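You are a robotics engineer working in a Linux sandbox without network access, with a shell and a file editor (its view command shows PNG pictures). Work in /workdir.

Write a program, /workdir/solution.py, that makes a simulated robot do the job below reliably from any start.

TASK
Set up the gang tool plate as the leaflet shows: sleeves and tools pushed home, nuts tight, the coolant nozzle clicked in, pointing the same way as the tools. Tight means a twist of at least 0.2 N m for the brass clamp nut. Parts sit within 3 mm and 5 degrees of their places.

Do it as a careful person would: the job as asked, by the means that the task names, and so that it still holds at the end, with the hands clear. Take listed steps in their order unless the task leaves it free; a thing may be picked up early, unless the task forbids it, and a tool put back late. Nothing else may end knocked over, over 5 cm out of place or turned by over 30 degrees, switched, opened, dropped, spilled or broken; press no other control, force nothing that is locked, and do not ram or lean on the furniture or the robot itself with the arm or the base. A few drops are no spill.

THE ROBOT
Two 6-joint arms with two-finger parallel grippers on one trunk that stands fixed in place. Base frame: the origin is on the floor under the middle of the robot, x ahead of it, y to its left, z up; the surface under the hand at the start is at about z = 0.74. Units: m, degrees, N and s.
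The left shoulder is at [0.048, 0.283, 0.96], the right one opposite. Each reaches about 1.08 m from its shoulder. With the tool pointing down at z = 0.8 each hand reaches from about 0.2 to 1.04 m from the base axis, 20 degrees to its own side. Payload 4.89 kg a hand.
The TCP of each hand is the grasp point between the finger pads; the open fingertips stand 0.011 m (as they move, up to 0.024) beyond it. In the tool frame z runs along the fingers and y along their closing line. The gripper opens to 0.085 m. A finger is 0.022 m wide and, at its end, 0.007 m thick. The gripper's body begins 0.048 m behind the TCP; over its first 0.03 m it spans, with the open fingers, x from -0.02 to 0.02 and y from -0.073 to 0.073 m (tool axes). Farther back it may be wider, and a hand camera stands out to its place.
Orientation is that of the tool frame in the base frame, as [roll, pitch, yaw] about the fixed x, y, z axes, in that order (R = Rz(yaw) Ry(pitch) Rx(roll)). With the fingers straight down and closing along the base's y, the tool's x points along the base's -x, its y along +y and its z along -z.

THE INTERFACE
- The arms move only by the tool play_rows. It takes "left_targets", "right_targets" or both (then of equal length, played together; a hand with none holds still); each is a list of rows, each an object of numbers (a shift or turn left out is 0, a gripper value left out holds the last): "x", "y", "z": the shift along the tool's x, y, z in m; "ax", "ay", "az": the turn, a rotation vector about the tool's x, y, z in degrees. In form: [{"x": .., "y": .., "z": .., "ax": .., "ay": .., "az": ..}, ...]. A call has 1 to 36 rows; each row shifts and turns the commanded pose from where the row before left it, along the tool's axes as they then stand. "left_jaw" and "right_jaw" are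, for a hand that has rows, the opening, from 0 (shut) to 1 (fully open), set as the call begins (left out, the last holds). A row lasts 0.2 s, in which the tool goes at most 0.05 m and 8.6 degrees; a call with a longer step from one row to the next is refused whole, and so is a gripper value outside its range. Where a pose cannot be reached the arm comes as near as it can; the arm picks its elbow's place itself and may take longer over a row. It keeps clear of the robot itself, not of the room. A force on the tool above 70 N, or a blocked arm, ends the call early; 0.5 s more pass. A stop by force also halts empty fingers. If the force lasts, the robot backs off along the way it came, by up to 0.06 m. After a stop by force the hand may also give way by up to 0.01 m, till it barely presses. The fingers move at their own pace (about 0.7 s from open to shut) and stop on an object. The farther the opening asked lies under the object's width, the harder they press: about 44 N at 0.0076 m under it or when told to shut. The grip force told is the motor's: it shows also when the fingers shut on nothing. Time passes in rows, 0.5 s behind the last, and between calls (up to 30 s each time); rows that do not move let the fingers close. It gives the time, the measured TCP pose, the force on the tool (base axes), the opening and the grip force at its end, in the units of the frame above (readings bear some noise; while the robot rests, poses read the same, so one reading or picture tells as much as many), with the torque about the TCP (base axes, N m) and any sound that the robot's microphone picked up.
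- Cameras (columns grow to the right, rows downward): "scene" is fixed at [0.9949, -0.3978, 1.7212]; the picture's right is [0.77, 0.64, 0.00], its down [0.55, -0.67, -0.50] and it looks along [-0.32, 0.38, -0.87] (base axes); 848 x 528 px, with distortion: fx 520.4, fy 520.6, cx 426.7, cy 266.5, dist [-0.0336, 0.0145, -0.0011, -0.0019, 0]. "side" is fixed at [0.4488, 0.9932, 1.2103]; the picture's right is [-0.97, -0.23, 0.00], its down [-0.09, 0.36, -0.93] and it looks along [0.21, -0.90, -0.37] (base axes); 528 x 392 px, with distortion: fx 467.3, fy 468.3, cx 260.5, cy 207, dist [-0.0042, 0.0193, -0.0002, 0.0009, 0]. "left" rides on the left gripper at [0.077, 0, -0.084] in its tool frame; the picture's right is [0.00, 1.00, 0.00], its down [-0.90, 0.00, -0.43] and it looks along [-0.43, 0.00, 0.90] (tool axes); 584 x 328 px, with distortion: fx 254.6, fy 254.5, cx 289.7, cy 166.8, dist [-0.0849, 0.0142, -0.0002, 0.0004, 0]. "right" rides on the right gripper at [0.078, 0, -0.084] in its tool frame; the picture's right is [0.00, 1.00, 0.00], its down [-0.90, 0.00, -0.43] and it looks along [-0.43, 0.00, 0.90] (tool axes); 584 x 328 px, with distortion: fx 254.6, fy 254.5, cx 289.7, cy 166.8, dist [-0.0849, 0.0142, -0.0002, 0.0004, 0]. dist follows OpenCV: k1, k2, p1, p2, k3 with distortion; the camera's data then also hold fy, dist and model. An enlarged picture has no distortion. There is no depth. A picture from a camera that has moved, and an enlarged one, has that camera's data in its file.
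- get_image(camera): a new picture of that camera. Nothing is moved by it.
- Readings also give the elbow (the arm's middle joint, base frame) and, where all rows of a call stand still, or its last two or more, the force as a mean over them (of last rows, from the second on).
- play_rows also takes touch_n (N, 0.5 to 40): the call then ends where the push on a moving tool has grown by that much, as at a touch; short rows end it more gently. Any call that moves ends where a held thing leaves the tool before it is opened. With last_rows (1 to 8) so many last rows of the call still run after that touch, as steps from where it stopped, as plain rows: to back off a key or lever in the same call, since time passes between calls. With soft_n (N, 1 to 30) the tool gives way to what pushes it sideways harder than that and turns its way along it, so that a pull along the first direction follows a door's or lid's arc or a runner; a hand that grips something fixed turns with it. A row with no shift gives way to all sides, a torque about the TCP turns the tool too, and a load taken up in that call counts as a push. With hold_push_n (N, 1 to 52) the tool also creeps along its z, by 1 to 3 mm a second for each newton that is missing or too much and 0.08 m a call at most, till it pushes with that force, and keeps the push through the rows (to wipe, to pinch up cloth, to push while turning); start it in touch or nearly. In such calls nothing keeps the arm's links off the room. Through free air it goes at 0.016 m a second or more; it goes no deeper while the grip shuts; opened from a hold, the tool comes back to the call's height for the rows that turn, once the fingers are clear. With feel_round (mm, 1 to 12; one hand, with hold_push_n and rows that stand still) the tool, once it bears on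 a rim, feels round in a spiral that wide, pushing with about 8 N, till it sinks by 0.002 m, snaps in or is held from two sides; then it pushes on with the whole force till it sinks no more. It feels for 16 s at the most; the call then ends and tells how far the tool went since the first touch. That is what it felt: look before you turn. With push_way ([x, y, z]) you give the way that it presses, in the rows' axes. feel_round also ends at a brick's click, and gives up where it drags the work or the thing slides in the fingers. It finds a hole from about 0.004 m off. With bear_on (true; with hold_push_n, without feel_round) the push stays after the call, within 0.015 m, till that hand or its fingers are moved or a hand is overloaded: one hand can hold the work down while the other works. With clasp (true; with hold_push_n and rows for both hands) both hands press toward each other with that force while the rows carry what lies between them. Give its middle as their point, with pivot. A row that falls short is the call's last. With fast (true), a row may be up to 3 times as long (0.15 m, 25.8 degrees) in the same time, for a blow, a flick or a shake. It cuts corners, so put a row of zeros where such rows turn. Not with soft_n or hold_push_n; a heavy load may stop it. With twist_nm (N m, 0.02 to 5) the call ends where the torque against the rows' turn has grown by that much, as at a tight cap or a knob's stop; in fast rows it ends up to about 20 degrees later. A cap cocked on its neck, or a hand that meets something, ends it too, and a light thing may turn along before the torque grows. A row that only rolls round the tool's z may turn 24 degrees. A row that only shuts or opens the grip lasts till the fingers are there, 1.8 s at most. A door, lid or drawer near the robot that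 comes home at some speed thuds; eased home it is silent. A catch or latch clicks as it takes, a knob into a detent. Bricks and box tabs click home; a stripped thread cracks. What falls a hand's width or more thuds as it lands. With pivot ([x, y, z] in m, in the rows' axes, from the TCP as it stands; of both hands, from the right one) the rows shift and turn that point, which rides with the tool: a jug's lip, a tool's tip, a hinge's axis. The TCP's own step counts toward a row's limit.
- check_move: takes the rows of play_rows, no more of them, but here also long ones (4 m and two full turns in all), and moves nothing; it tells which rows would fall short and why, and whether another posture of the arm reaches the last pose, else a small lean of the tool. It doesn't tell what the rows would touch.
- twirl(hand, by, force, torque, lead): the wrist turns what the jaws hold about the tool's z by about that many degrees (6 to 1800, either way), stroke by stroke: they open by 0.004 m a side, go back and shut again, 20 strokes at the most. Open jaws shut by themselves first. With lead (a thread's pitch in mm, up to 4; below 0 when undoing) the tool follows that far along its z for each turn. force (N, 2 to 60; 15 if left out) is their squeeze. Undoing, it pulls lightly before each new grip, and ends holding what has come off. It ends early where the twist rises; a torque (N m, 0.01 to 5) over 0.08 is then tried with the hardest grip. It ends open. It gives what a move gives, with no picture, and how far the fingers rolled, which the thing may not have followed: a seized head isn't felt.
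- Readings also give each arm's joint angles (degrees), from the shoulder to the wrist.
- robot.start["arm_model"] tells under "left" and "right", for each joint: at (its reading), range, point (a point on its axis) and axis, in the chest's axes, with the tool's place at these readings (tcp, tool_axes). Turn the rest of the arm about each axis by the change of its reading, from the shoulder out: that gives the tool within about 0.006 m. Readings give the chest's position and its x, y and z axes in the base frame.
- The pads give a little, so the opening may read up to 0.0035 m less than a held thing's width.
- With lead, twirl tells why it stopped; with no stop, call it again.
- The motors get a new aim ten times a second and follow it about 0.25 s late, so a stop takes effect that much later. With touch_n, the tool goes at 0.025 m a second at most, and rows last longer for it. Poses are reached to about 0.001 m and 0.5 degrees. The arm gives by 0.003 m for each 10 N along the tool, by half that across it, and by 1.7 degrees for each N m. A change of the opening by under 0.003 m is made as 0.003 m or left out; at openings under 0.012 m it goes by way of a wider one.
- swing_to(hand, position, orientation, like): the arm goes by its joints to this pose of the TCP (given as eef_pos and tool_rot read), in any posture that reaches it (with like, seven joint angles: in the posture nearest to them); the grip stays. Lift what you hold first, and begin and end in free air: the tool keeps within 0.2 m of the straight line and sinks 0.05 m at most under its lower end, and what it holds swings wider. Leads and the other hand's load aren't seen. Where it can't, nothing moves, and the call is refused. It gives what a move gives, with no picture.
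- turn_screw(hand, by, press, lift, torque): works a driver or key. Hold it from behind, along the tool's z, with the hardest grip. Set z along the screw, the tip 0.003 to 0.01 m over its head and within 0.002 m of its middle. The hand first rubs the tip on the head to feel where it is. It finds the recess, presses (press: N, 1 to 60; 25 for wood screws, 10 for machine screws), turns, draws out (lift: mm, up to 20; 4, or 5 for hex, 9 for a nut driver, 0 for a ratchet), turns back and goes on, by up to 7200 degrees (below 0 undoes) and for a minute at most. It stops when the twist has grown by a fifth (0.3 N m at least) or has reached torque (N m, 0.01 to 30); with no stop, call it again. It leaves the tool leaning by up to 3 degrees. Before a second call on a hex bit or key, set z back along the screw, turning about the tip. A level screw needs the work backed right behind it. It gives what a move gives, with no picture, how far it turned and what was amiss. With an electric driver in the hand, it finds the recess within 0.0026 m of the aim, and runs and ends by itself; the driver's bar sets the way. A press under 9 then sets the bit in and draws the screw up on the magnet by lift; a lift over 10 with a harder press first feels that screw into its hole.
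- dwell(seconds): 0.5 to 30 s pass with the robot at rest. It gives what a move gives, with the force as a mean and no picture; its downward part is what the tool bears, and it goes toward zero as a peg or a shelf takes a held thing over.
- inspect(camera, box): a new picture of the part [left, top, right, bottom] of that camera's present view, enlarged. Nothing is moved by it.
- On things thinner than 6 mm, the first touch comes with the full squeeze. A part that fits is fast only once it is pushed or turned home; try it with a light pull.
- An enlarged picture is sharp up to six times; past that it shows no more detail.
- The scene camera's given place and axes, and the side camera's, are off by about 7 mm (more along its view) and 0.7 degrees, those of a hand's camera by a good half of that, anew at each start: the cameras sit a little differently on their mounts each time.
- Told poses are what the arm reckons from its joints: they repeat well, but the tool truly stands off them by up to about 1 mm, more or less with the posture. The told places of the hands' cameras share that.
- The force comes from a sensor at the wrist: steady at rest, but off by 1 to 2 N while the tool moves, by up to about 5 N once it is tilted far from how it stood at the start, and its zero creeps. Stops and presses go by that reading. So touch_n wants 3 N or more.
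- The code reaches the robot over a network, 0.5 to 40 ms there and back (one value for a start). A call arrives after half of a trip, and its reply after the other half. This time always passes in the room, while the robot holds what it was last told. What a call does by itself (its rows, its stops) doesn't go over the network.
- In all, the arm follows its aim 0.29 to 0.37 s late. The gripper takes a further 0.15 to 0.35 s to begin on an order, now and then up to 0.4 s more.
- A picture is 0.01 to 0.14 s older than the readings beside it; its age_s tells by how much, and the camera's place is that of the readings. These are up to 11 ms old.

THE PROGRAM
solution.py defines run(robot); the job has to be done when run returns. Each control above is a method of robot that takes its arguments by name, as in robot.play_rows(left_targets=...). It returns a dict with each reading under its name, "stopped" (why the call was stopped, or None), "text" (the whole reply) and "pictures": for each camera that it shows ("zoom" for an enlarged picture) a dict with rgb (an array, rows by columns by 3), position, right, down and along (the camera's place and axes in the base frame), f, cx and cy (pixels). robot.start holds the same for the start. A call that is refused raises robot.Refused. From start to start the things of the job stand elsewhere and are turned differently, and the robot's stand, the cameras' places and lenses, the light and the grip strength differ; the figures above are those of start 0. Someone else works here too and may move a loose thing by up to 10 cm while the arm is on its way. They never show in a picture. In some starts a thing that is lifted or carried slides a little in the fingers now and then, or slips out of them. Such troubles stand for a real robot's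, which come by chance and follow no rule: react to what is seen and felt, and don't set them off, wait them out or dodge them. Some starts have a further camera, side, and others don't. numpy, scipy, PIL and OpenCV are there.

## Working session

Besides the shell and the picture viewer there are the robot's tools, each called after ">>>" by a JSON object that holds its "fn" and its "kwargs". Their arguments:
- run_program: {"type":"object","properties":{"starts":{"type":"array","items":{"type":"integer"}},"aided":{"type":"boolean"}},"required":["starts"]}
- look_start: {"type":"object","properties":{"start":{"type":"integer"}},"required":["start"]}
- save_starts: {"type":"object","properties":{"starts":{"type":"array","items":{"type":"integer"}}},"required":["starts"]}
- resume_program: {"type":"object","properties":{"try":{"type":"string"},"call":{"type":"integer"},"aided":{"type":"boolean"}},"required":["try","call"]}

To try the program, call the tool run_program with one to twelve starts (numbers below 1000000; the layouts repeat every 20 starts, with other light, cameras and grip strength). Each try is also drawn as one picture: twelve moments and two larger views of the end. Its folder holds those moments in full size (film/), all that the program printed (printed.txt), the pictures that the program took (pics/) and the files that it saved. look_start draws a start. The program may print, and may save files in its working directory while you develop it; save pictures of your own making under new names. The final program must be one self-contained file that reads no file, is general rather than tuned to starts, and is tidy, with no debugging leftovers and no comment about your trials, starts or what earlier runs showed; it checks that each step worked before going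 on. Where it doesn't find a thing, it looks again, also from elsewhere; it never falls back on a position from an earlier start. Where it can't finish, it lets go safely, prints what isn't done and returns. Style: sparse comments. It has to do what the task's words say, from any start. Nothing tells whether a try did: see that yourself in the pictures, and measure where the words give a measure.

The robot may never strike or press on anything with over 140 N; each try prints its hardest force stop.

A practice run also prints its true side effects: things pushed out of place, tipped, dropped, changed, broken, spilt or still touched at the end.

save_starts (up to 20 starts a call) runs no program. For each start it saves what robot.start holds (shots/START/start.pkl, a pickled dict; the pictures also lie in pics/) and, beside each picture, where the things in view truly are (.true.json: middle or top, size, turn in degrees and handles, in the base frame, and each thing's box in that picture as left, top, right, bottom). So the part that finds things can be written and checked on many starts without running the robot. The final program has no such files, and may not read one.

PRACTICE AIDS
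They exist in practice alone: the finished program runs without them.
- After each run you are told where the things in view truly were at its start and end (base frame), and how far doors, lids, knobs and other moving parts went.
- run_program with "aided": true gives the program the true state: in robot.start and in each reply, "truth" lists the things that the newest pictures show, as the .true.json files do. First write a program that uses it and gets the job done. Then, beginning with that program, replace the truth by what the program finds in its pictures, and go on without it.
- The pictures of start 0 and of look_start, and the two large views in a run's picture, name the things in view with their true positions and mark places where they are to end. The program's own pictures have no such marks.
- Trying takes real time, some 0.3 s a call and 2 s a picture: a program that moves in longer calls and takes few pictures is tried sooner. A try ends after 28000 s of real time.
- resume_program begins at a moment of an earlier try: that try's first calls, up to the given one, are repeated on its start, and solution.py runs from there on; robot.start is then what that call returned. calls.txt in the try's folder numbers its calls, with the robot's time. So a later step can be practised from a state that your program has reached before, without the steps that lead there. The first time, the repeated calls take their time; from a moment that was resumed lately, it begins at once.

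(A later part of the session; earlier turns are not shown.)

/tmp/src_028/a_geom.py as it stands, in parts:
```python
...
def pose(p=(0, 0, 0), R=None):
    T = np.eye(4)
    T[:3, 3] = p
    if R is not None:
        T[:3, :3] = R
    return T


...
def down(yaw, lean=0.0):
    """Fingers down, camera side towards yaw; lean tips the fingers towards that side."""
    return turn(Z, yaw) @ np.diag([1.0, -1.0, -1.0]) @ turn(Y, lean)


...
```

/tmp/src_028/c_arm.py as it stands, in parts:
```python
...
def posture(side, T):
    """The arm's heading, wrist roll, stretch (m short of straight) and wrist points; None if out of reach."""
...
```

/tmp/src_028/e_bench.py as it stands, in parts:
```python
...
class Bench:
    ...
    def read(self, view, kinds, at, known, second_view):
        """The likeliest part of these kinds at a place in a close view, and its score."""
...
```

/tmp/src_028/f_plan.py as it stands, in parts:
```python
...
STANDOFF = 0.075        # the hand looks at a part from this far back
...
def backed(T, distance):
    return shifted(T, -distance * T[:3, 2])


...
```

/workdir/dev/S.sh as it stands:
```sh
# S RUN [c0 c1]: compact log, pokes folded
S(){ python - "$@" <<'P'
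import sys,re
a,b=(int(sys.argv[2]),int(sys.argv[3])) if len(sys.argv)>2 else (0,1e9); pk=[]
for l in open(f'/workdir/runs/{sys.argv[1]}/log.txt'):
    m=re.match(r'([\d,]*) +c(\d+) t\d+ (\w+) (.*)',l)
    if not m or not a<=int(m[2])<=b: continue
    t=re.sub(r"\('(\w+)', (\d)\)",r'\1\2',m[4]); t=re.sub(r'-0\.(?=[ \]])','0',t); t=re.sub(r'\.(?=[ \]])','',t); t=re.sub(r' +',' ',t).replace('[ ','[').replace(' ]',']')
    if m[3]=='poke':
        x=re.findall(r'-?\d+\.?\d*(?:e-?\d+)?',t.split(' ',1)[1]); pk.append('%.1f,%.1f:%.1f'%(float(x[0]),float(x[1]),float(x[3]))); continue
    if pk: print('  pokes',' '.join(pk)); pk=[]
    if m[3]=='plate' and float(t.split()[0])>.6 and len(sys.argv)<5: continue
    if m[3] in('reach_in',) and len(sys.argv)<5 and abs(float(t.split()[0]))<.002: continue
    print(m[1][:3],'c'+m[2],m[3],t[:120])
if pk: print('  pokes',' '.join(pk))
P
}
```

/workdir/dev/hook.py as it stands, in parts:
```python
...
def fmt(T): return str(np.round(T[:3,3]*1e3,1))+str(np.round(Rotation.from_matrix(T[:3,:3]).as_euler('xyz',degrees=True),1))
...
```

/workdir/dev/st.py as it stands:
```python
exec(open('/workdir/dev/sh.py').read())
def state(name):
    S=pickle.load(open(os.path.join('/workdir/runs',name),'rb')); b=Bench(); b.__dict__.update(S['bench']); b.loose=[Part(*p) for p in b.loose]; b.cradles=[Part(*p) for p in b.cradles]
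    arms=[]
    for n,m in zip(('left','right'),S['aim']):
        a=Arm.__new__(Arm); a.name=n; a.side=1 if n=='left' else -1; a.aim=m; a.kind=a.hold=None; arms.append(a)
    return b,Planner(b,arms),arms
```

>>> {"fn": "run_program", "kwargs": {"starts": [80,83,84,86,88,89,90,92,93,95,96,97]}}

```text
start 80: the program ran to its end; ended at 1953 s after 760 calls; force stops 0; side effects: none; picture: runs/028_start80/film.png
truly, at the start (base frame, m): gang tool plate middle [0.76, 0.013, 0.775], turned 70.0 degrees; split tool holder middle [0.776, 0.276, 0.76], turned 31.0 degrees; bronze reducing sleeve middle [0.75, -0.216, 0.77], turned -91.0 degrees; red bar stop middle [0.619, -0.326, 0.77], turned -91.0 degrees; split tool holder middle [0.523, 0.173, 0.76], turned -91.0 degrees; bronze reducing sleeve middle [0.749, -0.272, 0.77], turned -91.0 degrees; yellow center drill middle [0.622, -0.214, 0.77], turned -91.0 degrees; split tool holder middle [0.501, 0.364, 0.76], turned 135.0 degrees; bronze reducing sleeve middle [0.748, -0.328, 0.77], turned -91.0 degrees; blue twist drill middle [0.61, -0.382, 0.77], turned -91.0 degrees; split tool holder middle [0.89, 0.493, 0.76], turned 122.0 degrees; bronze reducing sleeve middle [0.748, -0.384, 0.77], turned -91.0 degrees; green countersink middle [0.62, -0.27, 0.77], turned -91.0 degrees; brass clamp nut middle [0.621, -0.149, 0.748], turned -86.0 degrees; brass clamp nut middle [0.892, 0.427, 0.748], turned 61.0 degrees; brass clamp nut middle [0.683, 0.274, 0.748], turned -33.0 degrees
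truly, at the end (base frame, m): gang tool plate middle [0.759, 0.013, 0.775], turned 70.0 degrees; split tool holder middle [0.719, -0.097, 0.776], turned 68.0 degrees; bronze reducing sleeve middle [0.725, -0.107, 0.778], turned 69.0 degrees; red bar stop middle [0.754, -0.118, 0.777], turned 69.0 degrees; split tool holder middle [0.741, -0.035, 0.776], turned 68.0 degrees; bronze reducing sleeve middle [0.748, -0.045, 0.778], turned 69.0 degrees; yellow center drill middle [0.775, -0.056, 0.777], turned 69.0 degrees; split tool holder middle [0.764, 0.027, 0.776], turned 68.0 degrees; bronze reducing sleeve middle [0.771, 0.017, 0.778], turned 69.0 degrees; blue twist drill middle [0.808, 0.002, 0.776], turned 68.0 degrees; split tool holder middle [0.787, 0.089, 0.776], turned 69.0 degrees; bronze reducing sleeve middle [0.793, 0.079, 0.778], turned 68.0 degrees; green countersink middle [0.822, 0.068, 0.777], turned 69.0 degrees; brass clamp nut middle [0.755, -0.025, 0.804], turned -97.0 degrees; brass clamp nut middle [0.8, 0.099, 0.804], turned 5.0 degrees; brass clamp nut middle [0.778, 0.037, 0.804], turned -77.0 degrees
The gang tool plate is set up.
calls 760 t 1952.6 real 4594 fail {'stage': 0.5, 'noz0': 0.9}

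start 83: the program ran to its end; ended at 2025 s after 776 calls; force stops 0; side effects: none; picture: runs/028_start83/film.png
truly, at the start (base frame, m): gang tool plate middle [0.831, 0.15, 0.775], turned -96.0 degrees; split tool holder middle [0.569, 0.144, 0.76], turned -25.0 degrees; bronze reducing sleeve middle [0.869, -0.26, 0.77], turned -113.0 degrees; red bar stop middle [0.706, -0.313, 0.77], turned -113.0 degrees; split tool holder middle [0.552, 0.237, 0.76], turned -170.0 degrees; bronze reducing sleeve middle [0.847, -0.312, 0.77], turned -113.0 degrees; yellow center drill middle [0.751, -0.21, 0.77], turned -113.0 degrees; split tool holder middle [0.941, 0.253, 0.76], turned 148.0 degrees; bronze reducing sleeve middle [0.825, -0.363, 0.77], turned -113.0 degrees; blue twist drill middle [0.676, -0.361, 0.77], turned -113.0 degrees; split tool holder middle [0.936, 0.182, 0.76], turned 75.0 degrees; bronze reducing sleeve middle [0.803, -0.415, 0.77], turned -113.0 degrees; green countersink middle [0.728, -0.261, 0.77], turned -113.0 degrees; brass clamp nut middle [0.962, 0.369, 0.748], turned 9.0 degrees; brass clamp nut middle [0.771, -0.058, 0.748], turned 101.0 degrees; brass clamp nut middle [0.691, 0.057, 0.748], turned -109.0 degrees
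truly, at the end (base frame, m): gang tool plate middle [0.785, 0.077, 0.775], turned -81.0 degrees; split tool holder middle [0.767, 0.193, 0.776], turned -82.0 degrees; bronze reducing sleeve middle [0.757, 0.199, 0.778], turned -82.0 degrees; red bar stop middle [0.726, 0.194, 0.777], turned -82.0 degrees; split tool holder middle [0.777, 0.128, 0.776], turned -83.0 degrees; bronze reducing sleeve middle [0.767, 0.134, 0.778], turned -82.0 degrees; yellow center drill middle [0.737, 0.13, 0.777], turned -83.0 degrees; split tool holder middle [0.787, 0.063, 0.776], turned -83.0 degrees; bronze reducing sleeve middle [0.777, 0.068, 0.778], turned -82.0 degrees; blue twist drill middle [0.737, 0.063, 0.777], turned -82.0 degrees; split tool holder middle [0.798, -0.003, 0.776], turned -83.0 degrees; bronze reducing sleeve middle [0.787, 0.003, 0.778], turned -82.0 degrees; green countersink middle [0.757, -0.001, 0.777], turned -82.0 degrees; brass clamp nut middle [0.79, -0.018, 0.804], turned -29.0 degrees; brass clamp nut middle [0.77, 0.112, 0.804], turned 107.0 degrees; brass clamp nut middle [0.76, 0.178, 0.804], turned -123.0 degrees
The gang tool plate is set up.
calls 776 t 2024.6 real 4849 fail {'hol0': 0.6, 'stage': 0.5, 'noz0': 0.3}

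start 84: the program ran to its end; ended at 2394 s after 960 calls; force stops 0; side effects: none; picture: runs/028_start84/film.png
truly, at the start (base frame, m): gang tool plate middle [0.657, -0.008, 0.775], turned -175.0 degrees; split tool holder middle [0.432, 0.377, 0.76], turned 167.0 degrees; bronze reducing sleeve middle [0.821, -0.107, 0.77], turned -83.0 degrees; red bar stop middle [0.707, -0.234, 0.77], turned -83.0 degrees; split tool holder middle [0.772, 0.155, 0.76], turned -129.0 degrees; bronze reducing sleeve middle [0.828, -0.163, 0.77], turned -83.0 degrees; yellow center drill middle [0.695, -0.122, 0.77], turned -83.0 degrees; split tool holder middle [0.642, 0.146, 0.76], turned -123.0 degrees; bronze reducing sleeve middle [0.835, -0.218, 0.77], turned -83.0 degrees; blue twist drill middle [0.704, -0.29, 0.77], turned -83.0 degrees; split tool holder middle [0.673, 0.385, 0.76], turned -3.0 degrees; bronze reducing sleeve middle [0.841, -0.274, 0.77], turned -83.0 degrees; green countersink middle [0.7, -0.178, 0.77], turned -83.0 degrees; brass clamp nut middle [0.532, 0.285, 0.748], turned 30.0 degrees; brass clamp nut middle [0.814, 0.093, 0.748], turned 11.0 degrees; brass clamp nut middle [0.746, 0.314, 0.748], turned -97.0 degrees
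truly, at the end (base frame, m): gang tool plate middle [0.657, -0.008, 0.775], turned -175.0 degrees; split tool holder middle [0.708, -0.004, 0.776], turned -175.0 degrees; bronze reducing sleeve middle [0.78, 0.012, 0.778], turned -176.0 degrees; red bar stop middle [0.778, 0.043, 0.777], turned -177.0 degrees; split tool holder middle [0.774, 0.002, 0.776], turned -177.0 degrees; bronze reducing sleeve middle [0.648, 0.0, 0.778], turned -175.0 degrees; yellow center drill middle [0.712, 0.036, 0.777], turned -176.0 degrees; split tool holder middle [0.577, -0.016, 0.776], turned -176.0 degrees; bronze reducing sleeve middle [0.714, 0.006, 0.778], turned -175.0 degrees; blue twist drill middle [0.645, 0.04, 0.777], turned -175.0 degrees; split tool holder middle [0.642, -0.01, 0.776], turned -175.0 degrees; bronze reducing sleeve middle [0.583, -0.006, 0.778], turned -176.0 degrees; green countersink middle [0.581, 0.025, 0.777], turned -177.0 degrees; brass clamp nut middle [0.627, -0.002, 0.804], turned -17.0 degrees; brass clamp nut middle [0.759, 0.01, 0.804], turned -21.0 degrees; brass clamp nut middle [0.562, -0.008, 0.804], turned -143.0 degrees
Not done: nozzle 1
calls 960 t 2394.2 real 5254 fail {'hol0': 1, 'sle1': 1, 'stage': 0.5, 'noz0': 9}

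start 86: the program ran to its end; ended at 1931 s after 761 calls; force stops 0; side effects: none; picture: runs/028_start86/film.png
truly, at the start (base frame, m): gang tool plate middle [0.757, 0.18, 0.775], turned 90.0 degrees; split tool holder middle [0.653, 0.075, 0.76], turned -42.0 degrees; bronze reducing sleeve middle [0.76, -0.118, 0.77], turned -72.0 degrees; red bar stop middle [0.671, -0.264, 0.77], turned -72.0 degrees; split tool holder middle [0.909, 0.49, 0.76], turned 84.0 degrees; bronze reducing sleeve middle [0.777, -0.171, 0.77], turned -72.0 degrees; yellow center drill middle [0.638, -0.156, 0.77], turned -72.0 degrees; split tool holder middle [0.65, 0.358, 0.76], turned -135.0 degrees; bronze reducing sleeve middle [0.794, -0.224, 0.77], turned -72.0 degrees; blue twist drill middle [0.679, -0.32, 0.77], turned -72.0 degrees; split tool holder middle [0.869, 0.118, 0.76], turned 123.0 degrees; bronze reducing sleeve middle [0.811, -0.278, 0.77], turned -72.0 degrees; green countersink middle [0.654, -0.21, 0.77], turned -72.0 degrees; brass clamp nut middle [0.766, -0.019, 0.748], turned 36.0 degrees; brass clamp nut middle [0.465, 0.334, 0.748], turned -127.0 degrees; brass clamp nut middle [0.511, 0.12, 0.748], turned 104.0 degrees
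truly, at the end (base frame, m): gang tool plate middle [0.711, 0.126, 0.775], turned 46.0 degrees; split tool holder middle [0.628, 0.042, 0.776], turned 45.0 degrees; bronze reducing sleeve middle [0.63, 0.031, 0.778], turned 45.0 degrees; red bar stop middle [0.652, 0.008, 0.777], turned 45.0 degrees; split tool holder middle [0.767, 0.184, 0.776], turned 44.0 degrees; bronze reducing sleeve middle [0.676, 0.078, 0.778], turned 44.0 degrees; yellow center drill middle [0.697, 0.057, 0.777], turned 44.0 degrees; split tool holder middle [0.72, 0.137, 0.776], turned 44.0 degrees; bronze reducing sleeve middle [0.722, 0.125, 0.778], turned 45.0 degrees; blue twist drill middle [0.75, 0.096, 0.777], turned 45.0 degrees; split tool holder middle [0.674, 0.089, 0.776], turned 44.0 degrees; bronze reducing sleeve middle [0.768, 0.172, 0.778], turned 45.0 degrees; green countersink middle [0.79, 0.15, 0.777], turned 44.0 degrees; brass clamp nut middle [0.645, 0.046, 0.804], turned 29.0 degrees; brass clamp nut middle [0.783, 0.187, 0.804], turned -164.0 degrees; brass clamp nut middle [0.737, 0.14, 0.804], turned 83.0 degrees
The gang tool plate is set up.
calls 761 t 1930.6 real 4599 fail {'hol0': 0.6, 'stage': 0.5}

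start 88: the program ran to its end; ended at 1887 s after 768 calls; force stops 0; side effects: none; picture: runs/028_start88/film.png
truly, at the start (base frame, m): gang tool plate middle [0.762, 0.134, 0.775], turned -87.0 degrees; split tool holder middle [0.804, 0.394, 0.76], turned -26.0 degrees; bronze reducing sleeve middle [0.736, -0.122, 0.77], turned -100.0 degrees; red bar stop middle [0.589, -0.21, 0.77], turned -100.0 degrees; split tool holder middle [0.601, 0.044, 0.76], turned 138.0 degrees; bronze reducing sleeve middle [0.726, -0.178, 0.77], turned -100.0 degrees; yellow center drill middle [0.61, -0.1, 0.77], turned -100.0 degrees; split tool holder middle [0.632, 0.139, 0.76], turned -60.0 degrees; bronze reducing sleeve middle [0.716, -0.233, 0.77], turned -100.0 degrees; blue twist drill middle [0.571, -0.264, 0.77], turned -100.0 degrees; split tool holder middle [0.904, 0.434, 0.76], turned -30.0 degrees; bronze reducing sleeve middle [0.707, -0.288, 0.77], turned -100.0 degrees; green countersink middle [0.6, -0.155, 0.77], turned -100.0 degrees; brass clamp nut middle [0.662, 0.32, 0.748], turned 155.0 degrees; brass clamp nut middle [0.508, 0.243, 0.748], turned 159.0 degrees; brass clamp nut middle [0.735, 0.641, 0.748], turned 91.0 degrees
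truly, at the end (base frame, m): gang tool plate middle [0.762, 0.134, 0.775], turned -87.0 degrees; split tool holder middle [0.763, 0.119, 0.776], turned -89.0 degrees; bronze reducing sleeve middle [0.747, 0.258, 0.778], turned -88.0 degrees; red bar stop middle [0.716, 0.257, 0.777], turned -89.0 degrees; split tool holder middle [0.76, 0.185, 0.776], turned -88.0 degrees; bronze reducing sleeve middle [0.75, 0.191, 0.778], turned -88.0 degrees; yellow center drill middle [0.72, 0.19, 0.777], turned -88.0 degrees; split tool holder middle [0.757, 0.251, 0.776], turned -88.0 degrees; bronze reducing sleeve middle [0.754, 0.126, 0.778], turned -88.0 degrees; blue twist drill middle [0.713, 0.125, 0.777], turned -89.0 degrees; split tool holder middle [0.766, 0.053, 0.776], turned -88.0 degrees; bronze reducing sleeve middle [0.757, 0.06, 0.778], turned -88.0 degrees; green countersink middle [0.726, 0.059, 0.777], turned -88.0 degrees; brass clamp nut middle [0.751, 0.17, 0.804], turned 119.0 degrees; brass clamp nut middle [0.754, 0.104, 0.804], turned 122.0 degrees; brass clamp nut middle [0.758, 0.038, 0.804], turned 28.0 degrees
The gang tool plate is set up.
calls 768 t 1886.8 real 4332 fail {'hol3': 0.6, 'stage': 0.5, 'noz0': 0.3}

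start 89: the program ran to its end; ended at 1898 s after 745 calls; force stops 0; side effects: none; picture: runs/028_start89/film.png
truly, at the start (base frame, m): gang tool plate middle [0.774, -0.063, 0.775], turned -100.0 degrees; split tool holder middle [0.67, -0.059, 0.76], turned 52.0 degrees; bronze reducing sleeve middle [0.661, -0.272, 0.77], turned -79.0 degrees; red bar stop middle [0.556, -0.407, 0.77], turned -79.0 degrees; split tool holder middle [0.591, 0.086, 0.76], turned -154.0 degrees; bronze reducing sleeve middle [0.672, -0.327, 0.77], turned -79.0 degrees; yellow center drill middle [0.536, -0.297, 0.77], turned -79.0 degrees; split tool holder middle [0.566, 0.209, 0.76], turned 88.0 degrees; bronze reducing sleeve middle [0.683, -0.382, 0.77], turned -79.0 degrees; blue twist drill middle [0.558, -0.464, 0.77], turned -79.0 degrees; split tool holder middle [0.705, 0.19, 0.76], turned 123.0 degrees; bronze reducing sleeve middle [0.693, -0.437, 0.77], turned -79.0 degrees; green countersink middle [0.546, -0.352, 0.77], turned -79.0 degrees; brass clamp nut middle [0.507, 0.033, 0.748], turned 107.0 degrees; brass clamp nut middle [0.505, -0.07, 0.748], turned 99.0 degrees; brass clamp nut middle [0.517, 0.085, 0.748], turned -52.0 degrees
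truly, at the end (base frame, m): gang tool plate middle [0.774, -0.063, 0.775], turned -100.0 degrees; split tool holder middle [0.784, -0.013, 0.776], turned -101.0 degrees; bronze reducing sleeve middle [0.788, 0.061, 0.778], turned -101.0 degrees; red bar stop middle [0.757, 0.067, 0.777], turned -101.0 degrees; split tool holder middle [0.796, 0.052, 0.776], turned -102.0 degrees; bronze reducing sleeve middle [0.765, -0.069, 0.778], turned -101.0 degrees; yellow center drill middle [0.747, 0.001, 0.777], turned -101.0 degrees; split tool holder middle [0.761, -0.143, 0.776], turned -102.0 degrees; bronze reducing sleeve middle [0.776, -0.004, 0.778], turned -102.0 degrees; blue twist drill middle [0.725, -0.061, 0.777], turned -102.0 degrees; split tool holder middle [0.772, -0.078, 0.776], turned -102.0 degrees; bronze reducing sleeve middle [0.753, -0.134, 0.778], turned -102.0 degrees; green countersink middle [0.722, -0.128, 0.777], turned -102.0 degrees; brass clamp nut middle [0.772, -0.025, 0.804], turned 76.0 degrees; brass clamp nut middle [0.784, 0.04, 0.804], turned 70.0 degrees; brass clamp nut middle [0.76, -0.09, 0.804], turned -67.0 degrees
The gang tool plate is set up.
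calls 745 t 1898.3 real 4517 fail {'sle1': 0.3, 'red0': 0.3, 'stage': 0.5, 'noz0': 0.3}

start 90: the program ran to its end; ended at 2166 s after 894 calls; force stops 0; side effects: none; picture: runs/028_start90/film.png
truly, at the start (base frame, m): gang tool plate middle [0.792, 0.157, 0.775], turned 97.0 degrees; split tool holder middle [0.662, 0.015, 0.76], turned -98.0 degrees; bronze reducing sleeve middle [0.871, -0.138, 0.77], turned -107.0 degrees; red bar stop middle [0.715, -0.206, 0.77], turned -107.0 degrees; split tool holder middle [0.91, 0.204, 0.76], turned 170.0 degrees; bronze reducing sleeve middle [0.854, -0.192, 0.77], turned -107.0 degrees; yellow center drill middle [0.749, -0.1, 0.77], turned -107.0 degrees; split tool holder middle [0.572, 0.138, 0.76], turned 110.0 degrees; bronze reducing sleeve middle [0.838, -0.245, 0.77], turned -107.0 degrees; blue twist drill middle [0.689, -0.257, 0.77], turned -107.0 degrees; split tool holder middle [0.724, 0.43, 0.76], turned -1.0 degrees; bronze reducing sleeve middle [0.821, -0.298, 0.77], turned -107.0 degrees; green countersink middle [0.732, -0.153, 0.77], turned -107.0 degrees; brass clamp nut middle [0.655, 0.089, 0.748], turned 81.0 degrees; brass clamp nut middle [0.82, 0.369, 0.748], turned -78.0 degrees; brass clamp nut middle [0.913, 0.269, 0.748], turned 84.0 degrees
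truly, at the end (base frame, m): gang tool plate middle [0.681, 0.153, 0.775], turned 37.0 degrees; split tool holder middle [0.746, 0.202, 0.776], turned 35.0 degrees; bronze reducing sleeve middle [0.587, 0.072, 0.778], turned 36.0 degrees; red bar stop middle [0.605, 0.047, 0.777], turned 36.0 degrees; split tool holder middle [0.693, 0.163, 0.776], turned 36.0 degrees; bronze reducing sleeve middle [0.64, 0.112, 0.778], turned 35.0 degrees; yellow center drill middle [0.657, 0.087, 0.777], turned 36.0 degrees; split tool holder middle [0.587, 0.084, 0.776], turned 35.0 degrees; bronze reducing sleeve middle [0.693, 0.151, 0.778], turned 36.0 degrees; blue twist drill middle [0.716, 0.118, 0.777], turned 35.0 degrees; split tool holder middle [0.64, 0.123, 0.776], turned 35.0 degrees; bronze reducing sleeve middle [0.745, 0.19, 0.778], turned 35.0 degrees; green countersink middle [0.763, 0.165, 0.777], turned 35.0 degrees; brass clamp nut middle [0.763, 0.203, 0.804], turned 83.0 degrees; brass clamp nut middle [0.71, 0.164, 0.804], turned -105.0 degrees; brass clamp nut middle [0.657, 0.124, 0.804], turned 53.0 degrees
The gang tool plate is set up.
calls 894 t 2166.5 real 4941 fail {'hol0': 0.6, 'stage': 0.5, 'noz0': 1.3}

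start 92: the program ran to its end; ended at 2111 s after 852 calls; force stops 0; side effects: none; picture: runs/028_start92/film.png
truly, at the start (base frame, m): gang tool plate middle [0.74, 0.021, 0.775], turned 19.0 degrees; split tool holder middle [0.697, 0.262, 0.76], turned 155.0 degrees; bronze reducing sleeve middle [0.866, -0.131, 0.77], turned -87.0 degrees; red bar stop middle [0.743, -0.25, 0.77], turned -87.0 degrees; split tool holder middle [0.805, 0.237, 0.76], turned -164.0 degrees; bronze reducing sleeve middle [0.869, -0.187, 0.77], turned -87.0 degrees; yellow center drill middle [0.738, -0.138, 0.77], turned -87.0 degrees; split tool holder middle [0.544, 0.335, 0.76], turned 111.0 degrees; bronze reducing sleeve middle [0.872, -0.243, 0.77], turned -87.0 degrees; blue twist drill middle [0.737, -0.306, 0.77], turned -87.0 degrees; split tool holder middle [0.786, 0.369, 0.76], turned -66.0 degrees; bronze reducing sleeve middle [0.875, -0.299, 0.77], turned -87.0 degrees; green countersink middle [0.74, -0.194, 0.77], turned -87.0 degrees; brass clamp nut middle [0.779, 0.133, 0.748], turned 102.0 degrees; brass clamp nut middle [0.581, 0.428, 0.748], turned -176.0 degrees; brass clamp nut middle [0.998, 0.365, 0.748], turned 32.0 degrees
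truly, at the end (base frame, m): gang tool plate middle [0.636, 0.001, 0.775], turned 34.0 degrees; split tool holder middle [0.648, 0.01, 0.776], turned 33.0 degrees; bronze reducing sleeve middle [0.702, 0.035, 0.778], turned -147.0 degrees; red bar stop middle [0.554, -0.102, 0.777], turned 33.0 degrees; split tool holder middle [0.538, -0.063, 0.776], turned 32.0 degrees; bronze reducing sleeve middle [0.537, -0.075, 0.778], turned 32.0 degrees; yellow center drill middle [0.608, -0.064, 0.777], turned 33.0 degrees; split tool holder middle [0.593, -0.027, 0.776], turned 32.0 degrees; bronze reducing sleeve middle [0.592, -0.039, 0.778], turned 32.0 degrees; blue twist drill middle [0.669, -0.036, 0.777], turned 32.0 degrees; split tool holder middle [0.703, 0.046, 0.776], turned 33.0 degrees; bronze reducing sleeve middle [0.647, -0.002, 0.778], turned 32.0 degrees; green countersink middle [0.719, 0.009, 0.777], turned 32.0 degrees; brass clamp nut middle [0.555, -0.064, 0.804], turned 68.0 degrees; brass clamp nut middle [0.665, 0.01, 0.804], turned 122.0 degrees; brass clamp nut middle [0.72, 0.046, 0.804], turned 18.0 degrees
The gang tool plate is set up.
calls 852 t 2111.0 real 4847 fail {'hol0': 0.3, 'hol3': 1, 'sle0': 1, 'sle2': 1, 'stage': 0.5, 'nut3': 0.3}

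start 93: the program ran to its end; ended at 2196 s after 888 calls; force stops 0; side effects: none; picture: runs/028_start93/film.png
truly, at the start (base frame, m): gang tool plate middle [0.79, -0.024, 0.775], turned 178.0 degrees; split tool holder middle [0.888, 0.138, 0.76], turned -30.0 degrees; bronze reducing sleeve middle [0.824, -0.11, 0.77], turned -92.0 degrees; red bar stop middle [0.691, -0.217, 0.77], turned -92.0 degrees; split tool holder middle [0.707, 0.399, 0.76], turned 152.0 degrees; bronze reducing sleeve middle [0.822, -0.166, 0.77], turned -92.0 degrees; yellow center drill middle [0.697, -0.105, 0.77], turned -92.0 degrees; split tool holder middle [0.958, 0.36, 0.76], turned -18.0 degrees; bronze reducing sleeve middle [0.82, -0.222, 0.77], turned -92.0 degrees; blue twist drill middle [0.68, -0.273, 0.77], turned -92.0 degrees; split tool holder middle [0.758, 0.191, 0.76], turned -3.0 degrees; bronze reducing sleeve middle [0.818, -0.278, 0.77], turned -92.0 degrees; green countersink middle [0.694, -0.161, 0.77], turned -92.0 degrees; brass clamp nut middle [0.897, 0.237, 0.748], turned 146.0 degrees; brass clamp nut middle [0.712, 0.305, 0.748], turned 5.0 degrees; brass clamp nut middle [0.79, 0.078, 0.748], turned 44.0 degrees
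truly, at the end (base frame, m): gang tool plate middle [0.711, 0.001, 0.775], turned -167.0 degrees; split tool holder middle [0.696, -0.003, 0.776], turned -167.0 degrees; bronze reducing sleeve middle [0.83, 0.037, 0.778], turned -169.0 degrees; red bar stop middle [0.824, 0.067, 0.777], turned -169.0 degrees; split tool holder middle [0.825, 0.026, 0.776], turned -169.0 degrees; bronze reducing sleeve middle [0.766, 0.022, 0.778], turned -169.0 degrees; yellow center drill middle [0.76, 0.051, 0.777], turned -168.0 degrees; split tool holder middle [0.632, -0.017, 0.776], turned -168.0 degrees; bronze reducing sleeve middle [0.701, 0.008, 0.778], turned -167.0 degrees; blue twist drill middle [0.692, 0.047, 0.777], turned -167.0 degrees; split tool holder middle [0.761, 0.012, 0.776], turned -169.0 degrees; bronze reducing sleeve middle [0.637, -0.007, 0.778], turned -168.0 degrees; green countersink middle [0.631, 0.023, 0.777], turned -169.0 degrees; brass clamp nut middle [0.809, 0.032, 0.804], turned 106.0 degrees; brass clamp nut middle [0.745, 0.018, 0.804], turned -29.0 degrees; brass clamp nut middle [0.79, 0.078, 0.748], turned 44.0 degrees
Not done: nut 4, nozzle 1
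calls 888 t 2196.0 real 4826 fail {'hol0': 0.3, 'stage': 0.5, 'nut3': 9}

start 95: the program ran to its end; ended at 1939 s after 1227 calls; force stops 0; side effects: none; picture: runs/028_start95/film.png
truly, at the start (base frame, m): gang tool plate middle [0.895, 0.053, 0.775], turned -93.0 degrees; split tool holder middle [0.863, 0.327, 0.76], turned -148.0 degrees; bronze reducing sleeve middle [0.963, -0.227, 0.77], turned -92.0 degrees; red bar stop middle [0.831, -0.335, 0.77], turned -92.0 degrees; split tool holder middle [0.731, 0.159, 0.76], turned -69.0 degrees; bronze reducing sleeve middle [0.961, -0.283, 0.77], turned -92.0 degrees; yellow center drill middle [0.835, -0.223, 0.77], turned -92.0 degrees; split tool holder middle [0.517, 0.353, 0.76], turned 139.0 degrees; bronze reducing sleeve middle [0.96, -0.339, 0.77], turned -92.0 degrees; blue twist drill middle [0.82, -0.391, 0.77], turned -92.0 degrees; split tool holder middle [0.787, 0.234, 0.76], turned 152.0 degrees; bronze reducing sleeve middle [0.958, -0.395, 0.77], turned -92.0 degrees; green countersink middle [0.833, -0.279, 0.77], turned -92.0 degrees; brass clamp nut middle [0.808, 0.086, 0.748], turned -25.0 degrees; brass clamp nut middle [0.597, 0.332, 0.748], turned -153.0 degrees; brass clamp nut middle [0.676, 0.053, 0.748], turned -121.0 degrees
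truly, at the end (base frame, m): gang tool plate middle [0.788, 0.026, 0.775], turned -108.0 degrees; split tool holder middle [0.825, 0.137, 0.776], turned -109.0 degrees; bronze reducing sleeve middle [0.765, -0.162, 0.751], turned -71.0 degrees; red bar stop middle [0.831, -0.335, 0.77], turned -92.0 degrees; split tool holder middle [0.784, 0.011, 0.776], turned -109.0 degrees; bronze reducing sleeve middle [0.819, 0.146, 0.778], turned -109.0 degrees; yellow center drill middle [0.835, -0.223, 0.77], turned -92.0 degrees; split tool holder middle [0.763, -0.051, 0.776], turned -109.0 degrees; bronze reducing sleeve middle [0.798, 0.084, 0.778], turned -109.0 degrees; blue twist drill middle [0.82, -0.391, 0.77], turned -92.0 degrees; split tool holder middle [0.805, 0.074, 0.776], turned -109.0 degrees; bronze reducing sleeve middle [0.778, 0.021, 0.778], turned -109.0 degrees; green countersink middle [0.833, -0.279, 0.77], turned -92.0 degrees; brass clamp nut middle [0.595, 0.1, 0.748], turned -26.0 degrees; brass clamp nut middle [0.597, 0.332, 0.748], turned -153.0 degrees; brass clamp nut middle [0.676, 0.053, 0.748], turned -121.0 degrees
Not done: sleeve 4, red 1, yellow 2, blue 3, green 4, nut 1, nut 2, nut 3, nut 4, nozzle 1
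calls 1227 t 1939.4 real 3029 fail {'hol0': 0.9, 'sle2': 1, 'sle3': 9}

start 96: the program ran to its end; ended at 2062 s after 867 calls; force stops 0; side effects: none; picture: runs/028_start96/film.png
truly, at the start (base frame, m): gang tool plate middle [0.524, 0.165, 0.775], turned -18.0 degrees; split tool holder middle [0.746, 0.076, 0.76], turned 28.0 degrees; bronze reducing sleeve middle [0.684, -0.091, 0.77], turned -107.0 degrees; red bar stop middle [0.528, -0.159, 0.77], turned -107.0 degrees; split tool holder middle [0.572, 0.337, 0.76], turned -130.0 degrees; bronze reducing sleeve middle [0.668, -0.144, 0.77], turned -107.0 degrees; yellow center drill middle [0.562, -0.053, 0.77], turned -107.0 degrees; split tool holder middle [0.43, 0.333, 0.76], turned 140.0 degrees; bronze reducing sleeve middle [0.651, -0.198, 0.77], turned -107.0 degrees; blue twist drill middle [0.503, -0.21, 0.77], turned -107.0 degrees; split tool holder middle [0.816, 0.446, 0.76], turned -119.0 degrees; bronze reducing sleeve middle [0.635, -0.251, 0.77], turned -107.0 degrees; green countersink middle [0.545, -0.106, 0.77], turned -107.0 degrees; brass clamp nut middle [0.79, 0.344, 0.748], turned -58.0 degrees; brass clamp nut middle [0.539, 0.409, 0.748], turned -123.0 degrees; brass clamp nut middle [0.578, 0.466, 0.748], turned 19.0 degrees
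truly, at the end (base frame, m): gang tool plate middle [0.56, 0.176, 0.775], turned -48.0 degrees; split tool holder middle [0.482, 0.263, 0.776], turned -49.0 degrees; bronze reducing sleeve middle [0.47, 0.262, 0.778], turned -49.0 degrees; red bar stop middle [0.446, 0.242, 0.777], turned -49.0 degrees; split tool holder middle [0.526, 0.214, 0.776], turned -49.0 degrees; bronze reducing sleeve middle [0.514, 0.214, 0.778], turned -49.0 degrees; yellow center drill middle [0.492, 0.194, 0.777], turned -50.0 degrees; split tool holder middle [0.57, 0.166, 0.776], turned -49.0 degrees; bronze reducing sleeve middle [0.559, 0.165, 0.778], turned -49.0 degrees; blue twist drill middle [0.528, 0.138, 0.777], turned -49.0 degrees; split tool holder middle [0.615, 0.117, 0.776], turned -49.0 degrees; bronze reducing sleeve middle [0.603, 0.115, 0.778], turned -48.0 degrees; green countersink middle [0.58, 0.095, 0.777], turned -48.0 degrees; brass clamp nut middle [0.573, 0.149, 0.804], turned -93.0 degrees; brass clamp nut middle [0.484, 0.246, 0.804], turned -161.0 degrees; brass clamp nut middle [0.617, 0.1, 0.804], turned -33.0 degrees
The gang tool plate is set up.
calls 867 t 2061.5 real 4712 fail {'hol0': 0.3, 'stage': 0.5, 'nut1': 0.6, 'noz0': 2.2}

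start 97: the program ran to its end; ended at 1966 s after 842 calls; force stops 0; side effects: none; picture: runs/028_start97/film.png
truly, at the start (base frame, m): gang tool plate middle [0.713, -0.036, 0.775], turned -91.0 degrees; split tool holder middle [0.511, 0.062, 0.76], turned 65.0 degrees; bronze reducing sleeve middle [0.768, -0.26, 0.77], turned -90.0 degrees; red bar stop middle [0.639, -0.371, 0.77], turned -90.0 degrees; split tool holder middle [0.431, 0.208, 0.76], turned -27.0 degrees; bronze reducing sleeve middle [0.768, -0.316, 0.77], turned -90.0 degrees; yellow center drill middle [0.641, -0.259, 0.77], turned -90.0 degrees; split tool holder middle [0.643, 0.259, 0.76], turned 122.0 degrees; bronze reducing sleeve middle [0.768, -0.372, 0.77], turned -90.0 degrees; blue twist drill middle [0.629, -0.427, 0.77], turned -90.0 degrees; split tool holder middle [0.507, 0.192, 0.76], turned -158.0 degrees; bronze reducing sleeve middle [0.767, -0.428, 0.77], turned -90.0 degrees; green countersink middle [0.639, -0.315, 0.77], turned -90.0 degrees; brass clamp nut middle [0.62, -0.075, 0.748], turned -126.0 degrees; brass clamp nut middle [0.512, -0.167, 0.748], turned -75.0 degrees; brass clamp nut middle [0.666, 0.192, 0.748], turned 3.0 degrees
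truly, at the end (base frame, m): gang tool plate middle [0.713, -0.036, 0.775], turned -91.0 degrees; split tool holder middle [0.714, 0.015, 0.776], turned -93.0 degrees; bronze reducing sleeve middle [0.707, 0.088, 0.778], turned -92.0 degrees; red bar stop middle [0.675, 0.089, 0.777], turned -92.0 degrees; split tool holder middle [0.713, -0.051, 0.776], turned -93.0 degrees; bronze reducing sleeve middle [0.705, 0.022, 0.778], turned -93.0 degrees; yellow center drill middle [0.675, 0.024, 0.777], turned -93.0 degrees; split tool holder middle [0.711, -0.117, 0.776], turned -93.0 degrees; bronze reducing sleeve middle [0.704, -0.044, 0.778], turned -92.0 degrees; blue twist drill middle [0.663, -0.042, 0.777], turned -92.0 degrees; split tool holder middle [0.715, 0.081, 0.776], turned -92.0 degrees; bronze reducing sleeve middle [0.702, -0.11, 0.778], turned -93.0 degrees; green countersink middle [0.672, -0.108, 0.777], turned -92.0 degrees; brass clamp nut middle [0.704, 0.001, 0.804], turned -75.0 degrees; brass clamp nut middle [0.701, -0.131, 0.804], turned -95.0 degrees; brass clamp nut middle [0.703, -0.065, 0.804], turned -31.0 degrees
The gang tool plate is set up.
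calls 842 t 1966.1 real 4534 fail {'sle2': 1, 'stage': 0.5, 'nut3': 2, 'noz0': 0.3}
```

```bash
cd /workdir; for s in 84 93 95 90 96 97; do echo == $s; grep -E " (trouble|moved|recovery|gone) " runs/028_start$s/log.txt | cut -c1-105 | sed 's/ t[0-9]* / /; s/^ *//' | head -18; done; for s in 80 83 86 88 89 90 92 96 97; do grep " measure " runs/028_start$s/log.txt | tail -1; done
```

```text
== 84
c74 trouble ('holder', 0) the holder has slipped out of the fingers
c326 trouble ('sleeve', 1) the sleeve has slipped out of the fingers
c828 trouble ('nozzle', 0) the nozzle has slipped out of the fingers
c842 trouble ('nozzle', 0) the right hand didn't get there: None
c873 trouble ('nozzle', 0) the right hand didn't get there: None
c879 trouble ('nozzle', 0) the right hand didn't get there: None
c885 trouble ('nozzle', 0) the right hand didn't get there: None
c916 trouble ('nozzle', 0) the right hand didn't get there: None
c922 trouble ('nozzle', 0) the right hand didn't get there: None
c928 trouble ('nozzle', 0) the right hand didn't get there: None
c959 trouble ('nozzle', 0) the right hand didn't get there: None
== 93
c74 moved ('holder', 0) the plate has been moved to where there is room
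c672 trouble ('nut', 3) there is no way to get at a nut
c677 trouble ('nut', 3) there is no way to get at a nut
c707 trouble ('nut', 3) there is no way to get at a nut
c738 trouble ('nut', 3) there is no way to get at a nut
c767 trouble ('nut', 3) there is no way to get at a nut
c796 trouble ('nut', 3) there is no way to get at a nut
c827 trouble ('nut', 3) there is no way to get at a nut
c856 trouble ('nut', 3) there is no way to get at a nut
c885 trouble ('nut', 3) there is no way to get at a nut
== 95
c80 moved ('holder', 0) the plate's way has been cleared
c96 moved ('holder', 0) the plate has been moved to where there is room
c110 moved ('holder', 0) the plate has been moved to where there is room
c345 trouble ('sleeve', 2) the sleeve has slipped out of the fingers
079 c373 gone sleeve [ 773.4 -157.9  751.8][-179.9   83.    11.1]
093 c402 gone sleeve [ 772.7 -157.7  752. ][-179.9   82.9   11. ]
120 c474 gone sleeve [ 773.4 -157.6  751.8][-179.9   83.2   11.2]
134 c504 gone sleeve [ 773.  -157.7  751.9][180.   84.3  12.2]
c508 trouble ('sleeve', 3) the sleeve or the plate is not to be seen
150 c533 gone sleeve [ 773.3 -157.8  751.8][-179.9   83.3   11.2]
164 c562 gone sleeve [ 773.2 -157.7  751.9][180.   84.2  12.1]
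182 c591 gone sleeve [ 773.4 -158.1  751.8][-179.9   83.2   11.2]
196 c622 gone sleeve [ 772.8 -157.6  751.8][180.   84.2  12.1]
c626 trouble ('sleeve', 3) the sleeve or the plate is not to be seen
212 c649 gone sleeve [ 773.4 -157.6  751.8][-179.9   83.2   11.2]
226 c680 gone sleeve [ 772.9 -157.8  751.9][180.   84.2  12.1]
244 c711 gone sleeve [ 773.1 -158.   751.7][-179.9   83.3   11.2]
258 c742 gone sleeve [ 773.  -157.7  751.8][180.   84.2  12.1]
== 90
c144 moved ('holder', 0) the plate's way has been cleared
c161 moved ('holder', 0) the plate has been moved to where there is room
c821 trouble ('nozzle', 0) the nozzle has slipped out of the fingers
c848 moved ('nozzle', 0) a part has been laid somewhere else
== 96
c76 moved ('holder', 0) the plate has been moved to where there is room
c562 moved ('nut', 1) the nut lies differently
c566 moved ('nut', 1) the nut isn't where it was
c746 moved ('nozzle', 0) a part has been laid somewhere else
c761 trouble ('nozzle', 0) the nozzle has slipped out of the fingers
c789 moved ('nozzle', 0) a part has been laid somewhere else
c807 moved ('nozzle', 0) a part has been laid somewhere else
c813 moved ('nozzle', 0) the nozzle lies differently
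== 97
c261 trouble ('sleeve', 2) the sleeve has slipped out of the fingers
c655 trouble ('nut', 3) the nut has slipped out of the fingers
c680 trouble ('nut', 3) the nut has slipped out of the fingers
c799 moved ('nozzle', 0) a part has been laid somewhere else
222 c759 t1943 measure ('nozzle', 0) 0.977 0.836 [ 0.2  0.2 -0.6][-0.8 -1.2  0.9]
226 c775 t2015 measure ('nozzle', 0) 0.761 0.62 [-0.1  0.2  0.3][-0.5  0.1 -0.1]
222 c760 t1922 measure ('nozzle', 0) 0.967 0.805 [-0.  -0.1 -1.1][-0.3 -1.   1.2]
224 c767 t1878 measure ('nozzle', 0) 0.687 0.78 [-0.   0.2 -0.1][-0.9 -1.3  0.1]
222 c744 t1890 measure ('nozzle', 0) 0.892 0.807 [-0.  -0.   0.3][-0.  -0.1  0.6]
241 c893 t2158 measure ('nozzle', 0) 0.945 0.8 [-0.2  0.   1. ][ 0.2 -0.9  1.3]
264 c851 t2102 measure ('nozzle', 0) 0.882 0.782 [-0.   0.2  0.2][-1.  -1.3  0.7]
245 c866 t2053 measure ('nozzle', 0) 0.895 0.807 [-0.  -0.1  0. ][ 1.2 -0.2 -1.1]
250 c841 t1958 measure ('nozzle', 0) 0.896 0.806 [-0.   0.1 -0.6][ 0.2 -0.1  0.1]
```

```bash
cd /workdir && . dev/S.sh; S 028_start84 815 880 | grep -v "survey\|measure" | cut -c1-160;  S 028_start95 335 410 | grep -v "survey\|measure" | cut -c1-160; ls runs/028_start93/*identify.pkl | tail -1; ls runs/028_start84/*identify.pkl | tail -1; cat dev/u6.py
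```

```text
210 c817 identify ['nozzle'] [0.603 0.286 0.748] nozzle[668.7 278.1 750][91 8.2 -102.7]0.74 0.881
211 c821 near nozzle 0.773 [-0.6 -0.3 0][-0.1 -0.2 -0.8]
 c826 closed nozzle 0.0196 [0.1 0 0.4][0 -0.1 0]
 c828 trouble nozzle0 the nozzle has slipped out of the fingers
212 c836 glance 23.6
213 c837 identify ['nozzle', 'blue'] [0.586 0.311 0.755] nozzle[631.9 358.5 750][-90 8 143.6]0.74 0.833
 c839 detour roll right [554.1 318 762.7][180 -58 -30.8]
 c842 trouble nozzle0 the right hand didn't get there: None
 c870 detour roll right [554.1 318 762.7][180 -58 -30.8]
 c873 trouble nozzle0 the right hand didn't get there: None
 c876 detour roll right [554.1 318 762.7][180 -58 -30.8]
 c879 trouble nozzle0 the right hand didn't get there: None
077 c338 held sleeve 0.835 [-0.5 -0.2 0][0 0 -0.1]
 c343 closed sleeve 0.0232 [0.1 0 0.2][0 0.5 0]
 c345 trouble sleeve2 the sleeve has slipped out of the fingers
078 c367 identify ['sleeve'] [0.766 -0.167 0.755] sleeve[773.4 -157.9 751.8][-179.9 83 11.1]0.74 0.904
079 c373 gone sleeve [773.4 -157.9 751.8][-179.9 83 11.1]
092 c396 identify ['sleeve'] [0.763 -0.163 0.755] sleeve[772.7 -157.7 752][-179.9 82.9 11]0.74 0.87
093 c402 gone sleeve [772.7 -157.7 752][-179.9 82.9 11]
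 c408 pick sleeve2 right 0.968
110 c410 identify ['sleeve'] [0.951 -0.393 0.77] sleeve[946.5 -394.5 769.8][179.8 89.5 178.5]C 0.698
runs/028_start93/259_identify.pkl
runs/028_start84/213_identify.pkl
exec(open('/workdir/dev/sh.py').read())
ims=[];lab=[]
for spec in sys.argv[2].split(','):
    st,n=map(int,spec.split(':')); v=lv(f'{sys.argv[1]}_start{st}',n); a=v.extra['args']; sc=v.extra['scene']
    b=Bench(); b.plate=sc['plate']; b.mounted=sc['mounted']; items=[]; screen=None
    if 'T' in v.extra:
        if isinstance(a[0],tuple): items=[(SHAPES[a[0][0]],v.extra['T'])]; screen=Shape().add(b.assembly(a[0]),b.plate,edges=False)
        elif isinstance(a[0],str): items=[(SHAPES[a[0]],v.extra['T'])]
        else: items=[(b.assembly(),v.extra['T'])]
    elif len(a)>2 and a[2]: items=[(SHAPES[a[2][0]],a[2][1])]
    ims.append(overlay(v,items,screen=screen)); lab.append(spec)
tile(ims,int(sys.argv[3]) if len(sys.argv)>3 else 3,'v/a.png',labels=lab,w=int(sys.argv[4]) if len(sys.argv)>4 else 1400)
```

```bash
cd /workdir && python dev/u6.py 028 95:78,95:79,93:259,84:213 2 1400; sed -n 838,844p runs/028_start84/calls.txt | cut -c1-300; ls runs/028_start84/ | grep -v pkl; export OMP_NUM_THREADS=1; cat > /tmp/t1.py <<'EOF'
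exec(open('/workdir/dev/st.py').read())
b,pl,arms=state('028_start84/state_842.pkl'); print([fmt(a.aim) for a in arms])
T=pose((.5541,.318,.7627),down(-30.8,-58)); print(fmt(T)); 
for l in (58,-58):
    T=pose((.5541,.318,.7627),down(-30.8,l)); print(fmt(backed(T,STANDOFF)),posture(-1,backed(T,STANDOFF)))
print(posture(-1,arms[1].aim))
EOF
python /tmp/t1.py
```

```text
838 2080.0 s play_rows
839 2080.1 s inspect
840 2093.1 s play_rows
841 2095.3 s play_rows
842 2096.2 s play_rows
843 2102.6 s play_rows
844 2104.0 s play_rows
calls.txt
film
film.png
log.txt
pics
printed.txt
solution.py
['[ 420.  560. 1080.][180.   0. 180.]', '[498.8 351.2 834.9][179.9 -57.7 -30.7]']
[554.1 318.  762.7][180.   58.  -30.8]
[499.5 350.6 802.4][180.  -58.  -30.8] (np.float64(64.84423720721291), np.float64(79.43565431973347), np.float64(0.011189297069589044), array([[0.32318474, 0.45565312, 0.93068441],
       [0.28119363, 0.36623834, 0.94623249],
       [0.40248447, 0.30927754, 0.94623249]]))
[608.7 285.4 802.4][180.   58.  -30.8] None
(np.float64(64.85659916317536), np.float64(79.52852042213252), np.float64(0.010765384730040517), array([[0.32313023, 0.45599629, 0.96421307],
       [0.28115214, 0.36655908, 0.97966708],
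       [0.40245527, 0.30962446, 0.97966708]]))
```

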